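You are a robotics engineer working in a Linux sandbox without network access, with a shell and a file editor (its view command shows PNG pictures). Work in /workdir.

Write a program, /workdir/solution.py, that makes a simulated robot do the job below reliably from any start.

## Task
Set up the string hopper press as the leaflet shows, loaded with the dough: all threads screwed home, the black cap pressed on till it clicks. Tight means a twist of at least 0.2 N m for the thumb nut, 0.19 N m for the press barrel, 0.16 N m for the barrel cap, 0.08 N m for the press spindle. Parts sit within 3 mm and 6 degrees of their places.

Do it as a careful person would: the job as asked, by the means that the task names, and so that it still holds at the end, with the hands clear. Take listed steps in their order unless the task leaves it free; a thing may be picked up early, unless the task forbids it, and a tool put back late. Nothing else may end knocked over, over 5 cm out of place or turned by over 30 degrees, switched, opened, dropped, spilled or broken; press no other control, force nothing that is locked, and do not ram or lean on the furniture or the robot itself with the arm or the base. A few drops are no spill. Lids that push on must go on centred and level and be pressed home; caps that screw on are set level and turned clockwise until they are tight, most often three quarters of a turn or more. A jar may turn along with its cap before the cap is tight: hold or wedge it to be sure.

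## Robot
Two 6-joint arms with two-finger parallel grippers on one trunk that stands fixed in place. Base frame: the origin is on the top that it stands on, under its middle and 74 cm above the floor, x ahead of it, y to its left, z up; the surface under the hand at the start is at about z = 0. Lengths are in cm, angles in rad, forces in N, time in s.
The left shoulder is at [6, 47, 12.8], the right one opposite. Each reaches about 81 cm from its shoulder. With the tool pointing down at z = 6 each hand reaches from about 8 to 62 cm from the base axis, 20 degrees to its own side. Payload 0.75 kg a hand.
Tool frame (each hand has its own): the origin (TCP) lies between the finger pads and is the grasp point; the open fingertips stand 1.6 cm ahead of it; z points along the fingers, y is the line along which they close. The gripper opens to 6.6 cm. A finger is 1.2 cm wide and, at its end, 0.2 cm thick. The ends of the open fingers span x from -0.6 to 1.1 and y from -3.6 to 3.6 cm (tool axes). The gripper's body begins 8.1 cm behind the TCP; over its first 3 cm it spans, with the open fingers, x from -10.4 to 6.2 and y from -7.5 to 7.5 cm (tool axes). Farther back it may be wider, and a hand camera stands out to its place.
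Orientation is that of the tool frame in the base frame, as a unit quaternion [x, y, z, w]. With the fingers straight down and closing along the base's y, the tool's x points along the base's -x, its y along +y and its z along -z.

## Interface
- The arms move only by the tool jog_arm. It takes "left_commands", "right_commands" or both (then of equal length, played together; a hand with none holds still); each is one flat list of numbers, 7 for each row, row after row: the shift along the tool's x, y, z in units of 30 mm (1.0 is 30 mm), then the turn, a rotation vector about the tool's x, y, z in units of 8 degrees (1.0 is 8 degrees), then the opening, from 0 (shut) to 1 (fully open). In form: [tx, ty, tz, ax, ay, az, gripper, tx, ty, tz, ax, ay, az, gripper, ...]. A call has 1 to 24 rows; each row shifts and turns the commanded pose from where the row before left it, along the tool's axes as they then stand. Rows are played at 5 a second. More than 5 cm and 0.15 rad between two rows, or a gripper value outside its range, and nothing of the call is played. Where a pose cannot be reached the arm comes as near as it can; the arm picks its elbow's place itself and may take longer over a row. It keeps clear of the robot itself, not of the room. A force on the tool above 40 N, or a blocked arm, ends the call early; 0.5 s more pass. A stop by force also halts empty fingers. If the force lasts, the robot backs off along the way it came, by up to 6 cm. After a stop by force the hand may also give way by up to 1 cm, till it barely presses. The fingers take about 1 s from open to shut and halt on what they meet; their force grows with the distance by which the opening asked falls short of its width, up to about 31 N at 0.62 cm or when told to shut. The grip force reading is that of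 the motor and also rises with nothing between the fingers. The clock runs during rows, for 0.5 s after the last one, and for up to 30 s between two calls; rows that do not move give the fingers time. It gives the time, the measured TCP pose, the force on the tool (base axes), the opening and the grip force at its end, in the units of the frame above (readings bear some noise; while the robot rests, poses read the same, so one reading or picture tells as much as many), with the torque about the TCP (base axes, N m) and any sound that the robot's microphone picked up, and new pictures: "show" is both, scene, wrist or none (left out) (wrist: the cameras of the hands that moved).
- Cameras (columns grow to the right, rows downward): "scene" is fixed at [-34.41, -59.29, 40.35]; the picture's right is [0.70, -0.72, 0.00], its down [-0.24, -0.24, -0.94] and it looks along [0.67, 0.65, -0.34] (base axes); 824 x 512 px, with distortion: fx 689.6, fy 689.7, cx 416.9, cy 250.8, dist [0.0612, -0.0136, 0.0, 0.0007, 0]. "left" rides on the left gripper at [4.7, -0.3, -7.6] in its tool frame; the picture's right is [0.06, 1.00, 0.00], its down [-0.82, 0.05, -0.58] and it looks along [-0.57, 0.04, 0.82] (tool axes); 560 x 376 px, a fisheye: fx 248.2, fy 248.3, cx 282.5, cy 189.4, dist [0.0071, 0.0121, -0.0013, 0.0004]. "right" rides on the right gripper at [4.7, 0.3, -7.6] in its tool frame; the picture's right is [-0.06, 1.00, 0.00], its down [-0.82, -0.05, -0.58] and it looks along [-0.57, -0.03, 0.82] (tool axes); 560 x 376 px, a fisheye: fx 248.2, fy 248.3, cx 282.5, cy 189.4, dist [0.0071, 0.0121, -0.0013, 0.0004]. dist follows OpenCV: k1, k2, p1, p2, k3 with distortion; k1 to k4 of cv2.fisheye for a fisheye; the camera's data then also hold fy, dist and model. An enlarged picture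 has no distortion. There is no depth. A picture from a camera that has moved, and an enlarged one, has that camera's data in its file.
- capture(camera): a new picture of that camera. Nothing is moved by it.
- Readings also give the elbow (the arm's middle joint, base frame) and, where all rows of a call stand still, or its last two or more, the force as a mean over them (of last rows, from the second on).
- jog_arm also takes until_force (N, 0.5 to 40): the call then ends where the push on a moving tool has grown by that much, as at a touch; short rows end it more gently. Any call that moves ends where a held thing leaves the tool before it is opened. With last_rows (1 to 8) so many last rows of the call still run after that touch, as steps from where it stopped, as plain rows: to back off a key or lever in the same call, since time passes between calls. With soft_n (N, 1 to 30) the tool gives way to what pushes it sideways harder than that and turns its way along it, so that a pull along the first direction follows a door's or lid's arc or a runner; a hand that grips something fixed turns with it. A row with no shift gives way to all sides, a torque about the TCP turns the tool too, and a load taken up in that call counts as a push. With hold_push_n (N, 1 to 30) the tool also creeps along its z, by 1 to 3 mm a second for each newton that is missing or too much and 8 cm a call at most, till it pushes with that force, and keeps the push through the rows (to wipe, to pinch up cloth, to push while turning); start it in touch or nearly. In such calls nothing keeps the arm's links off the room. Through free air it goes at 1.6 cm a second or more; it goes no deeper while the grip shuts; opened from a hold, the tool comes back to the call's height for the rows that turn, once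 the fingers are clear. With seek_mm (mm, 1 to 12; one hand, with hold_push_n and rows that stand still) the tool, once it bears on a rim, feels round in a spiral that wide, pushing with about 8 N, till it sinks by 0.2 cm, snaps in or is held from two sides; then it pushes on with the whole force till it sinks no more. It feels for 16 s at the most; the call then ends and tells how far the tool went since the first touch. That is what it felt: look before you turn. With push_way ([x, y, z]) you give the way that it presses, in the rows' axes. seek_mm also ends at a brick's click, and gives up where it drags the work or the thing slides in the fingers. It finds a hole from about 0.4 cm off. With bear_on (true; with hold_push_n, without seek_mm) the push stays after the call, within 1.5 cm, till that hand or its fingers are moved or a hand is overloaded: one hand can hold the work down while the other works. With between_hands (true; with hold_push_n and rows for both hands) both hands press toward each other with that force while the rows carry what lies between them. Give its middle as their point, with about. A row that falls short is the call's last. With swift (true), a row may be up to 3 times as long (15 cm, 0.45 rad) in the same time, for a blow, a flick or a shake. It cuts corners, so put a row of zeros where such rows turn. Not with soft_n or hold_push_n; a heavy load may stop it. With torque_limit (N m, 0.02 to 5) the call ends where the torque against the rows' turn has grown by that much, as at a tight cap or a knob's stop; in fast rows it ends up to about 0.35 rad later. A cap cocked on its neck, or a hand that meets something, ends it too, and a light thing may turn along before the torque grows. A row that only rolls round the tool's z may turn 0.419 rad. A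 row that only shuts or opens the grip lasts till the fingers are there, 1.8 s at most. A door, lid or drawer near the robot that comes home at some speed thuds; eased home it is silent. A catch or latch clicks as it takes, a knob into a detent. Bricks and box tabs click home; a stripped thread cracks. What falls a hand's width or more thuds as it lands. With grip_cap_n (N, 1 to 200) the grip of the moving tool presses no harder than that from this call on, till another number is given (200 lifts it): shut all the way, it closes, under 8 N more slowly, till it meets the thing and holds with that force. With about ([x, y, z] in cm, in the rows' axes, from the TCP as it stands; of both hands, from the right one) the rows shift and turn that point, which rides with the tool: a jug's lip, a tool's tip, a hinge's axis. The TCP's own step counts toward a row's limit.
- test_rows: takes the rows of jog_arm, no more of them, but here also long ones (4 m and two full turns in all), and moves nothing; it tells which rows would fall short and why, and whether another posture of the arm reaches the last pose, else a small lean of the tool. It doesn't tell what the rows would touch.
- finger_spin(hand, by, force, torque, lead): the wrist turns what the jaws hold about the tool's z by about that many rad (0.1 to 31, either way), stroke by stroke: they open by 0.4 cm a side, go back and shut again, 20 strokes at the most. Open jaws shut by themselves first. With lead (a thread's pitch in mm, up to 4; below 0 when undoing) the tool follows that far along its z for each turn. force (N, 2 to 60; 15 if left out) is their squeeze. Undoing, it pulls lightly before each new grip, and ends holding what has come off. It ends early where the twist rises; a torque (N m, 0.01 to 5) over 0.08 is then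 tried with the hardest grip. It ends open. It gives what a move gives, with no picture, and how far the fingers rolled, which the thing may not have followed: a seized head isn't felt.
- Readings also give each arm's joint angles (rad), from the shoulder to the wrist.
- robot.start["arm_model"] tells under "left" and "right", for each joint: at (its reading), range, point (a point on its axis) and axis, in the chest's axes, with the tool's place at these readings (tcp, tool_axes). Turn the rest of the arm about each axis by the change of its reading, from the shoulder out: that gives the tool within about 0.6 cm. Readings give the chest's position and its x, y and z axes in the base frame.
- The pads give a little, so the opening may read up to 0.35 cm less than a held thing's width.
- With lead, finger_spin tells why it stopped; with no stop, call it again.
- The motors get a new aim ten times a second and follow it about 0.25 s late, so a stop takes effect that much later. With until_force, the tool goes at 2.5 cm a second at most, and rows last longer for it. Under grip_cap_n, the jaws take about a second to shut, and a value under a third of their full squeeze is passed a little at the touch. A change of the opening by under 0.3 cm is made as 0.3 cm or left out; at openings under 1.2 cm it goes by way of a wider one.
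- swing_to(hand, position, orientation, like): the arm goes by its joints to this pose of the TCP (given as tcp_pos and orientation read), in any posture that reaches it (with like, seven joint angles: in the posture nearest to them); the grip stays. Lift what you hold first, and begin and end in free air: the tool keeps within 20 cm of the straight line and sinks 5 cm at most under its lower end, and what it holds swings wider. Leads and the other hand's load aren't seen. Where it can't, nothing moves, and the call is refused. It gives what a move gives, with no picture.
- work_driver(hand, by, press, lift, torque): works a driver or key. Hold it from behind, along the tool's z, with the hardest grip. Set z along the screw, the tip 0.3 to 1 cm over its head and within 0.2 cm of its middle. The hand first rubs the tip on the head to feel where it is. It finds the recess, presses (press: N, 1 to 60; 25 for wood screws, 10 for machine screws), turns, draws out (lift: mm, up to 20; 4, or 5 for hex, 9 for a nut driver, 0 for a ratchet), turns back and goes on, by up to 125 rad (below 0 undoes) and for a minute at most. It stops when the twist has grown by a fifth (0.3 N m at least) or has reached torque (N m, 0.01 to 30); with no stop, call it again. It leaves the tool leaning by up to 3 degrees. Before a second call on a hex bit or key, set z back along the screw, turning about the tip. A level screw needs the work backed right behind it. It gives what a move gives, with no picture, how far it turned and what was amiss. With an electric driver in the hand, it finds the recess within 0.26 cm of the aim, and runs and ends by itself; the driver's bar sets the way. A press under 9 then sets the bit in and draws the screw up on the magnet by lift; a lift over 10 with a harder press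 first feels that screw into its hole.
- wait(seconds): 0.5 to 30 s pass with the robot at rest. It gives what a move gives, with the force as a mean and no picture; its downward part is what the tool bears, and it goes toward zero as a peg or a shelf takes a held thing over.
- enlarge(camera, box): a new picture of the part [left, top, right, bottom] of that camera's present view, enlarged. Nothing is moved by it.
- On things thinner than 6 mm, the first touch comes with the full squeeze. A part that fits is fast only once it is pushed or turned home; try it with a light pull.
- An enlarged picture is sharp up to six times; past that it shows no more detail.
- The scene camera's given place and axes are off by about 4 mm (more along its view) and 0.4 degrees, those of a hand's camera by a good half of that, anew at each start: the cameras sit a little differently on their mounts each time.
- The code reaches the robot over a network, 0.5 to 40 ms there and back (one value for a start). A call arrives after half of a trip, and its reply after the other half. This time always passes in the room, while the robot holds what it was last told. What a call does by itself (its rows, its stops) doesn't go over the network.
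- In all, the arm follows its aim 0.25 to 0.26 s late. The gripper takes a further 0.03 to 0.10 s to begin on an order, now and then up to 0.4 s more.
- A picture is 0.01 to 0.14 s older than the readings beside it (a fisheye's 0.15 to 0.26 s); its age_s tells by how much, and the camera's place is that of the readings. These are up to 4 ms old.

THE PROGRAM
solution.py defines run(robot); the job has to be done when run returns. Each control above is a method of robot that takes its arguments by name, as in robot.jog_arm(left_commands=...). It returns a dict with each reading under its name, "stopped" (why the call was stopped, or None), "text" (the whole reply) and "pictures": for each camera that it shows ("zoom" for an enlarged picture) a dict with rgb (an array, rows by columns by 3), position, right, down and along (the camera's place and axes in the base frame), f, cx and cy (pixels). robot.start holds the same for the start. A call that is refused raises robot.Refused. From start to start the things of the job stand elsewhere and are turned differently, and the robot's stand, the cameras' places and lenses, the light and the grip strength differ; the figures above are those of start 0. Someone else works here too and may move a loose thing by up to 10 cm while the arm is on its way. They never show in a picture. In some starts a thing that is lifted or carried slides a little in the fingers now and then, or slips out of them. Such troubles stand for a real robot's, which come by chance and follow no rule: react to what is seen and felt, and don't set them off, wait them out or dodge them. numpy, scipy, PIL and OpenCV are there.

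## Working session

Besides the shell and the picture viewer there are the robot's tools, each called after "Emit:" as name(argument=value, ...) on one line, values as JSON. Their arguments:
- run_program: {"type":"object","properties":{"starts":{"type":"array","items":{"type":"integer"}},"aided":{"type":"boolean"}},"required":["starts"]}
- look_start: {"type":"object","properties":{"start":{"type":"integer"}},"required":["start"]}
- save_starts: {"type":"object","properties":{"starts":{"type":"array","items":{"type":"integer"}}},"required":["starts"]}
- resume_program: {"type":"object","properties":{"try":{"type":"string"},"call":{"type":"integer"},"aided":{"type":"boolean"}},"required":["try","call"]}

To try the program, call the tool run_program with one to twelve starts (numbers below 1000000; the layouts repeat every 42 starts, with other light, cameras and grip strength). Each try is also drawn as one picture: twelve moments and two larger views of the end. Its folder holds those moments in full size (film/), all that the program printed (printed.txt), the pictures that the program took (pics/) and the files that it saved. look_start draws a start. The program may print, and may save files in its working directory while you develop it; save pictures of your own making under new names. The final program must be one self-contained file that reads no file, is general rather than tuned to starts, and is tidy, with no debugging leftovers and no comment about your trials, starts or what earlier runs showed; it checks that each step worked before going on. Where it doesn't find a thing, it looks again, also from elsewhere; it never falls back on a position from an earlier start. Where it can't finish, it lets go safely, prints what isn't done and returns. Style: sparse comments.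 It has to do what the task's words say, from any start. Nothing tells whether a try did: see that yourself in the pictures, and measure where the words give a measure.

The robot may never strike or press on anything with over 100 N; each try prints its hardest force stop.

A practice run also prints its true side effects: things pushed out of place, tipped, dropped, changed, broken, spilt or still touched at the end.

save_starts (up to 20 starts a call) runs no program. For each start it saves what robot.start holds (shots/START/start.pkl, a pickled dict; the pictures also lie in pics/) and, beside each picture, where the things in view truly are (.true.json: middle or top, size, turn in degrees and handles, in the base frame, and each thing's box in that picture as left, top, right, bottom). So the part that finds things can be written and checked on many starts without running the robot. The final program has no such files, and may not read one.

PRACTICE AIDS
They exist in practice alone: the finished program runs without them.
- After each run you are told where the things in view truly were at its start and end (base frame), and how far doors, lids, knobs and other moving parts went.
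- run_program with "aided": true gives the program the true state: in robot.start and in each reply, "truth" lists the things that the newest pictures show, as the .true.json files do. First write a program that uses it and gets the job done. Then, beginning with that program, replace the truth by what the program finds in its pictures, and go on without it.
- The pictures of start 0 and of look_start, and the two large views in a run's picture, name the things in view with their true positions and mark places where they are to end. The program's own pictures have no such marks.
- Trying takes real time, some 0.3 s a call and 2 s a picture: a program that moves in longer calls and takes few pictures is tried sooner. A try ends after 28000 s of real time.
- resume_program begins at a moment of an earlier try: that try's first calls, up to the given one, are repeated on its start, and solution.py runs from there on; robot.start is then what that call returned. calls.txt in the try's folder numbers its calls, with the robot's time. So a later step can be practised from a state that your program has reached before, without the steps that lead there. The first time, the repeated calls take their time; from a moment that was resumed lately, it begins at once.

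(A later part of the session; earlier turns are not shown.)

```bash
cd /workdir && wc -l src/*.py dev/*.py && cat build.py
```

```text
    94 src/a_geometry.py
   177 src/b_solids.py
    69 src/c_parts.py
   212 src/d_view.py
   317 src/e_arm.py
   187 src/f_room.py
   114 src/g_sight.py
   172 src/h_hands.py
   120 src/i_base.py
    44 dev/aid.py
    46 dev/armfit.py
    43 dev/basic.py
    47 dev/bundle.py
    35 dev/d13.py
    22 dev/data.py
    34 dev/dims.py
     6 dev/dry.py
    25 dev/fake.py
    15 dev/fing.py
    43 dev/fingfit.py
    65 dev/geo.py
    28 dev/lib.py
    41 dev/m_data.py
    35 dev/parts13.py
    17 dev/pnp13.py
     8 dev/showp.py
  2016 total
import glob,sys
def text(skip=()):
    return ''.join(open(f).read() for f in sorted(glob.glob('/workdir/src/*.py')) if not any(s in f for s in skip))
if __name__=='__main__':
    t=text()
    for extra in sys.argv[1:]: t+='\n\n'+open(extra).read()
    open('/workdir/solution.py','w').write(t); compile(t,'solution.py','exec'); print(len(t.splitlines()),'lines')
```

```bash
cd /workdir && cat src/a_geometry.py src/b_solids.py src/c_parts.py
```

```text
"""Assembles the string hopper press with two arms, guided by the hand cameras."""
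import os

os.environ.setdefault("OPENBLAS_NUM_THREADS", "1")

import cv2
import numpy as np
from scipy.spatial.transform import Rotation

cv2.setNumThreads(1)
X, Y, Z = np.eye(3)
DEG = np.pi / 180
norm = np.linalg.norm


def unit(v):
    v = np.asarray(v, float)
    return v / (norm(v, axis=-1, keepdims=True) + 1e-12)


def cross(a, b):
    a, b = np.asarray(a), np.asarray(b)
    return a[..., [1, 2, 0]] * b[..., [2, 0, 1]] - a[..., [2, 0, 1]] * b[..., [1, 2, 0]]


def turn(vector):
    return cv2.Rodrigues(np.array(vector, float))[0]


def turn_vector(R):
    return Rotation.from_matrix(R[:3, :3]).as_rotvec()


def frame(R=None, p=None):
    M = np.eye(4)
    if R is not None:
        M[:3, :3] = R
    if p is not None:
        M[:3, 3] = p
    return M


def shift(x=0.0, y=0.0, z=0.0):
    return frame(p=(x, y, z))


def spin(angle, axis=Z):
    return frame(turn(axis * angle))


def inverse(M):
    return frame(M[:3, :3].T, -M[:3, :3].T @ M[:3, 3])


def carry(M, points):
    return np.asarray(points, float) @ M[:3, :3].T + M[:3, 3]


def moved(M, by):
    return frame(M[:3, :3], M[:3, 3] + by)


def orthonormal(R):
    u, _, v = np.linalg.svd(R)
    return u @ v


def angle_between(a, b):
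    return float(np.arctan2(norm(cross(a, b)), np.dot(a, b)))


def swing(a, b):
    """The shortest rotation that takes direction a to direction b."""
    axis = cross(a, b)
    if norm(axis) < 1e-9:
        axis = cross(a, X if abs(a[0]) < 0.9 else Y)
    return turn(unit(axis) * angle_between(a, b))


def heading(angle):
    return np.array([np.cos(angle), np.sin(angle), 0.0])


def wrap(angle, period=2 * np.pi):
    return (angle + period / 2) % period - period / 2


def difference(A, B):
    """Shift and turn, in the outer axes, that lead from frame B to frame A."""
    return np.r_[A[:3, 3] - B[:3, 3], turn_vector(A[:3, :3] @ B[:3, :3].T)]


def stepped(M, step):
    return frame(turn(step[3:]) @ M[:3, :3], M[:3, 3] + step[:3])


# ---------------------------------------------------------------- solids

class Lathe:
    """A solid of revolution about z; its outline runs anticlockwise in (r, z)."""

    def __init__(self, outline, faint=()):
        self.v = np.array(outline, float)
        self.d = np.roll(self.v, -1, 0) - self.v
        self.length = norm(self.d, axis=1)
        self.n = self.d[:, ::-1] * [1, -1] / self.length[:, None]
        before = np.roll(self.n, 1, 0)
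        self.bend = np.arctan2(before[:, 0] * self.n[:, 1] - before[:, 1] * self.n[:, 0],
                               (before * self.n).sum(1))
        self.sharp = abs(self.bend) > 0.42
        self.sharp[list(faint)] = False
        self.face = self.v[:, 0] + self.d[:, 0] / 2 > 1e-6
        self.low = np.array([-self.v[:, 0].max()] * 2 + [self.v[:, 1].min()])
        self.high = np.array([self.v[:, 0].max()] * 2 + [self.v[:, 1].max()])

    def edges(self, eye, step):
        """Creases and outlines seen from the eye: points, tangents, outward normals, tags."""
        r, z = self.v.T
        count = np.where(r > 0, np.maximum(8, 2 * np.pi * r / step), 0).astype(int)
        i = np.repeat(np.arange(len(r)), count)
        a = (np.arange(len(i)) - (np.cumsum(count) - count)[i] + 0.37 * i) / count[i] * 2 * np.pi
        c, s = np.cos(a), np.sin(a)
        sight = np.c_[eye[0] * c + eye[1] * s - r[i], eye[2] - z[i]]
        f0, f1 = (sight * self.n[i - 1]).sum(1) > 0, (sight * self.n[i]).sum(1) > 0
        keep = (self.sharp[i] & f0 & f1) | ((self.bend[i] > 0) & (f0 != f1))
        i, c, s = i[keep], c[keep], s[keep]
        n = unit(self.n[i - 1] + self.n[i])
        rims = (np.c_[r[i] * c, r[i] * s, z[i]], np.c_[-s, c, 0 * c],
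                np.c_[n[:, 0] * c, n[:, 0] * s, n[:, 1]], i + 0.0)
        cosine = ((self.n * self.v).sum(1) - self.n[:, 1] * eye[2]) / (self.n[:, 0] * np.hypot(*eye[:2]) + 1e-9)
        count = np.where(self.face & (abs(cosine) < 1) & (self.n[:, 0] > 0), self.length / step + 0.5, 0).astype(int)
        i = np.repeat(np.arange(len(r)), count)
        u = np.tile((np.arange(len(i)) - (np.cumsum(count) - count)[i] + 0.5) / count[i], 2)
        a = np.arctan2(eye[1], eye[0]) + np.r_[np.arccos(cosine[i]), -np.arccos(cosine[i])]
        i, c, s = np.tile(i, 2), np.cos(a), np.sin(a)
        p, d, n = self.v[i] + u[:, None] * self.d[i], self.d[i] / self.length[i, None], self.n[i]
        sides = [np.c_[w[:, 0] * c, w[:, 0] * s, w[:, 1]] for w in (p, d, n)] + [i + u]
        return [np.concatenate(pair) for pair in zip(rims, sides)]

    def first_hit(self, eye, rays):
        v, d, (nr, nz) = self.v[self.face], self.d[self.face], self.n[self.face].T
        c = nr * v[:, 0] + nz * (v[:, 1] - eye[2])
        flat, mixed, own = (rays[:, :2] ** 2).sum(1)[:, None], (rays[:, :2] @ eye[:2])[:, None], eye[:2] @ eye[:2]
        up = rays[:, 2:]
        A, B, C = nr ** 2 * flat - (nz * up) ** 2 + 1e-12, nr ** 2 * mixed + nz * up * c, nr ** 2 * own - c ** 2
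        root = np.sqrt(np.maximum(B * B - A * C, 0))
        best = np.inf
        for t in ((-B - root) / A, (-B + root) / A):
            r = np.sqrt(np.maximum(own + t * (2 * mixed + t * flat), 0)) - v[:, 0]
            z = eye[2] + t * up - v[:, 1]
            along = (r * d[:, 0] + z * d[:, 1]) / (d ** 2).sum(1)
            good = (t > 0) & (along >= 0) & (along <= 1) & (abs(r * nr + z * nz) < 1e-4)
            best = np.minimum(best, np.where(good, t, np.inf).min(1))
        return best

    def distance(self, points):
        q = np.c_[np.hypot(points[:, 0], points[:, 1]), points[:, 2]][:, None] - self.v
        u = np.clip((q * self.d).sum(2) / self.length ** 2, 0, 1)
        gap = norm(q - u[..., None] * self.d, axis=2)[:, self.face].min(1)
        z = q[..., 1]
        crossed = ((z > 0) != (z > self.d[:, 1])) & (q[..., 0] < z * self.d[:, 0] / (self.d[:, 1] + 1e-12))
        return np.where(crossed.sum(1) % 2, -gap, gap)


def slab(eye, rays, low, high):
    a, b = (low - eye) / (rays + 1e-12), (high - eye) / (rays + 1e-12)
    near, far = np.minimum(a, b).max(1), np.maximum(a, b).min(1)
    return np.where((near < far) & (far > 0), near, np.inf)


class Block:
    def __init__(self, low, high, drawn=True):
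        self.low, self.high, self.drawn = np.array(low, float), np.array(high, float), drawn

    def edges(self, eye, step):
        found = [[np.zeros((0, 3))] * 3 + [np.zeros(0)]]
        ends = self.low, self.high
        for k in range(3 * self.drawn):
            i, j = (k + 1) % 3, (k + 2) % 3
            count = max(1, int((self.high[k] - self.low[k]) / step))
            for a, b in ((0, 0), (0, 1), (1, 0), (1, 1)):
                if (eye[i] - ends[a][i]) * (a - 0.5) > 0 or (eye[j] - ends[b][j]) * (b - 0.5) > 0:
                    p, t, n = np.zeros((3, count, 3))
                    p[:, k] = self.low[k] + (np.arange(count) + 0.5) / count * (self.high[k] - self.low[k])
                    p[:, i], p[:, j], t[:, k], n[:, i], n[:, j] = ends[a][i], ends[b][j], 1, a - 0.5, b - 0.5
                    found.append([p, t, n, np.zeros(count)])
        return [np.concatenate(column) for column in zip(*found)]

    def first_hit(self, eye, rays):
        return slab(eye, rays, self.low, self.high)

    def distance(self, points):
        out = np.maximum(self.low - points, points - self.high)
        return norm(np.maximum(out, 0), axis=1) + np.minimum(out.max(1), 0)


class Wire:
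    """A line drawn on a face that looks toward `out`."""

    def __init__(self, corners, out=Z):
        self.corners, self.out = np.array(corners, float), unit(out)
        self.low, self.high = self.corners.min(0), self.corners.max(0)

    def edges(self, eye, step):
        d = np.diff(self.corners, axis=0)
        ends = np.r_[0, np.cumsum(norm(d, axis=1))]
        count = max(6, int(ends[-1] / step))
        tag = np.interp((np.arange(count) + 0.5) / count * ends[-1], ends, np.arange(len(ends)))
        i = tag.astype(int)
        return [self.corners[i] + d[i] * (tag - i)[:, None], unit(d[i]), np.tile(self.out, (count, 1)), tag]

    def first_hit(self, eye, rays):
        return np.full(len(rays), np.inf)

    def distance(self, points):
        return np.full(len(points), np.inf)


CORNERS = np.indices((2, 2, 2)).reshape(3, -1).T
COLOURS = [None, "brass", "steel", "white", "red", "black"]


class Shape:
    """Several solids, each in a frame of its own."""

    def __init__(self, *pieces, colour=None):
        self.pieces = [(p, np.eye(4), colour) if not isinstance(p, tuple) else (*p, colour)[:3] for p in pieces]
        corners = np.array([carry(M, np.where(CORNERS, solid.high, solid.low)) for solid, M, _ in self.pieces])
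        self.boxes = np.stack([corners.min(1), corners.max(1)], 1)
        self.low, self.high = corners.min((0, 1)), corners.max((0, 1))
        self.corners = np.where(CORNERS, self.high, self.low)
        self.middle, self.radius = (self.low + self.high) / 2, norm(self.high - self.low) / 2

    def placed(self, M):
        return Shape(*[(solid, M @ own, colour) for solid, own, colour in self.pieces])

    def __add__(self, other):
        return Shape(*self.pieces, *other.pieces)

    def first_hit(self, eye, rays):
        best = np.full(len(rays), np.inf)
        for solid, M, _ in self.pieces:
            o, d = (eye - M[:3, 3]) @ M[:3, :3], rays @ M[:3, :3]
            near = np.flatnonzero(slab(o, d, solid.low - 0.01, solid.high + 0.01) < best)
            if len(near):
                best[near] = np.minimum(best[near], solid.first_hit(o, d[near]))
        return best

    def edges(self, eye, step):
        found = []
        for k, (solid, M, colour) in enumerate(self.pieces):
            p, t, n, tag = solid.edges((eye - M[:3, 3]) @ M[:3, :3], step)
            found.append([carry(M, p), t @ M[:3, :3].T, n @ M[:3, :3].T, tag + 100 * k,
                          np.full(len(p), COLOURS.index(colour))])
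        p, t, n, tag, colour = [np.concatenate(column) for column in zip(*found)]
        behind = self.first_hit(eye, p + 0.02 * n - eye)
        t *= np.where((cross(p - eye, t) * n).sum(1) > 0, 1, -1)[:, None]
        seen = behind > 1
        return p[seen], t[seen], np.where(np.isinf(behind), colour, 0)[seen], tag[seen]

    def distance(self, points, within=3.0):
        best = np.full(len(points), within, float)
        low, high = points - best[:, None], points + best[:, None]
        close = ((self.boxes[:, 0] < high.max(0)) & (self.boxes[:, 1] > low.min(0))).all(1)
        for k in np.flatnonzero(close):
            (solid, M, _), box = self.pieces[k], self.boxes[k]
            near = np.flatnonzero((low[:, 2] < box[1, 2]) & (high[:, 0] > box[0, 0]) & (low[:, 0] < box[1, 0])
                                  & (high[:, 1] > box[0, 1]) & (low[:, 1] < box[1, 1]))
            if len(near):
                best[near] = np.minimum(best[near], solid.distance((points[near] - M[:3, 3]) @ M[:3, :3]))
        return best


# ---------------------------------------------------------------- the kit (cm)

PLATE, POST_TOP, STUD_TOP, POST_SPAN = 2.2, 7.0, 9.0, 7.2
AXIS = shift(0, 2.9, 0)
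POSTS = [AXIS @ shift(side * POST_SPAN) for side in (-1, 1)]
NESTS = {name: shift(x, -5.7, PLATE) for name, x in (("star disc", -6.6), ("ribbon disc", 0), ("noodle disc", 6.6))}


def ring(r):
    return Lathe([(r, 0), (r + 0.335, 0), (r + 0.335, 0.275), (r + 0.29, 0.275), (r, 0.03)], faint=range(5))


POST = Lathe([(0, PLATE), (1.29, PLATE), (1.29, 2.5), (0.79, 2.78), (0.79, POST_TOP), (0.36, POST_TOP),
              (0.36, 8.9), (0.3, STUD_TOP), (0, STUD_TOP)], faint=(2, 5, 6))
FITTINGS = ([(ring(2.115), M) for M in NESTS.values()] + [(ring(3.718), AXIS @ shift(z=PLATE))]
            + [(POST, M) for M in POSTS])
BASE = Shape(*FITTINGS, colour="brass")
PLATE_SOLID = Shape(Block((-10.5, -9.4, 0), (10.5, 9.4, PLATE)))


def circle(r, at=(0, 0), count=24):
    a = np.arange(count) * 2 * np.pi / count
    return np.c_[np.cos(a), np.sin(a)] * r + at


def figure(corners, z):
    return Wire(np.c_[corners, np.full(len(corners), z)][np.r_[:len(corners), 0]])


def square(half):
    return half * np.array([(1, 1), (-1, 1), (-1, -1), (1, -1)])


CUP = Lathe([(0, 0), (2.0, 0), (2.0, 1.0), (1.79, 1.0), (1.79, 0.2), (0, 0.2)])
STAR = circle(1, count=12) * np.tile([[1.17], [0.504]], (6, 1))
SLOT = square(1) * (1.105, 0.135) + (0, 0.4)
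SHAPES = {
    "star disc": Shape(CUP, figure(STAR, 0.22), colour="brass"),
    "ribbon disc": Shape(CUP, figure(SLOT, 0.22), figure(-SLOT, 0.22), colour="brass"),
    "noodle disc": Shape(CUP, *[figure(circle(0.36, at), 0.22) for at in circle(0.88, count=3)], colour="brass"),
    "steel disc": Shape(CUP),
    "saucer": Shape(Lathe([(0, 0), (3.31, 0), (4.37, 1.13), (4.6, 2.0), (4.49, 2.0), (4.27, 1.17), (3.25, 0.1), (0, 0.1)],
                          faint=(2, 5))),
    "bridge": Shape(Block((-8.8, -2.79, 0), (8.8, 2.79, 0.48)),
                    Lathe([(1.74, 0.48), (2.51, 0.48), (2.51, 1.41), (2.2, 1.41), (2.08, 1.29), (2.08, 0.91), (1.74, 0.91)],
                          faint=(0, 4, 5)),
                    *[figure(circle(0.47, (x, 0)), 0.48) for x in (-POST_SPAN, POST_SPAN)], colour="brass"),
    "nut": Shape(Lathe([(0.55, 0), (0.79, 0), (0.79, 0.6), (1.37, 0.6), (1.37, 1.77), (0.416, 1.77), (0.416, 0.13)]),
                 colour="brass"),
    "dough": Shape(Lathe([(0, 0), (1.35, 0), (1.62, 0.15), (1.7, 0.5), (1.7, 4.3), (1.62, 4.65), (1.35, 4.8), (0, 4.8)],
                         faint=range(8)), colour="white"),
    "barrel": Shape(Lathe([(2.59, 0), (2.85, 0), (2.85, 1.41), (2.4, 1.41), (2.4, 8.54), (2.2, 8.54), (2.09, 8.4),
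                           (2.09, 1.0), (2.59, 1.0)]), colour="brass"),
    "piston": Shape(Lathe([(0, 0), (1.83, 0), (2.0, 0.19), (2.0, 1.19), (0.69, 1.19), (0.69, 2.79), (0, 2.79)],
                          faint=(1, 2)), colour="brass"),
    "cap": Shape(Lathe([(2.48, 0), (2.83, 0), (2.83, 1.64), (1.285, 1.64), (1.285, 3.23), (0.924, 3.23), (0.726, 3.03),
                        (0.726, 1.1), (2.48, 1.1)]), colour="brass"),
    "spindle": Shape(Lathe([(0, 0), (0.47, 0), (0.675, 0.2), (0.675, 4.37), (1.38, 4.37), (1.38, 5.77), (0, 5.77)]),
                     Block((-0.48, -0.48, 5.77), (0.48, 0.48, 7.33)),
                     Lathe([(0, 7.33), (0.295, 7.33), (0.295, 8.13), (0.17, 8.28), (0, 8.28)]), colour="brass"),
    "wheel": Shape(Lathe(circle(0.48, (3.62, 0.5), 16)), Lathe([(0, 0), (1.305, 0), (1.305, 1.56), (0, 1.56)]),
                   Block((-3.2, -0.29, 0.26), (3.2, 0.29, 0.68)), Block((-0.29, -3.2, 0.26), (0.29, 3.2, 0.68)),
                   figure(square(0.543), 1.56), colour="red"),
    "black cap": Shape(Lathe([(0.36, 0), (1.0, 0), (1.0, 1.31), (0.7, 1.62), (0, 1.62), (0, 1.1), (0.36, 1.1)]),
                       colour="black"),
}
FOLDS = {"star disc": 6, "ribbon disc": 2, "noodle disc": 3, "bridge": 2, "spindle": 4, "wheel": 4}
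```

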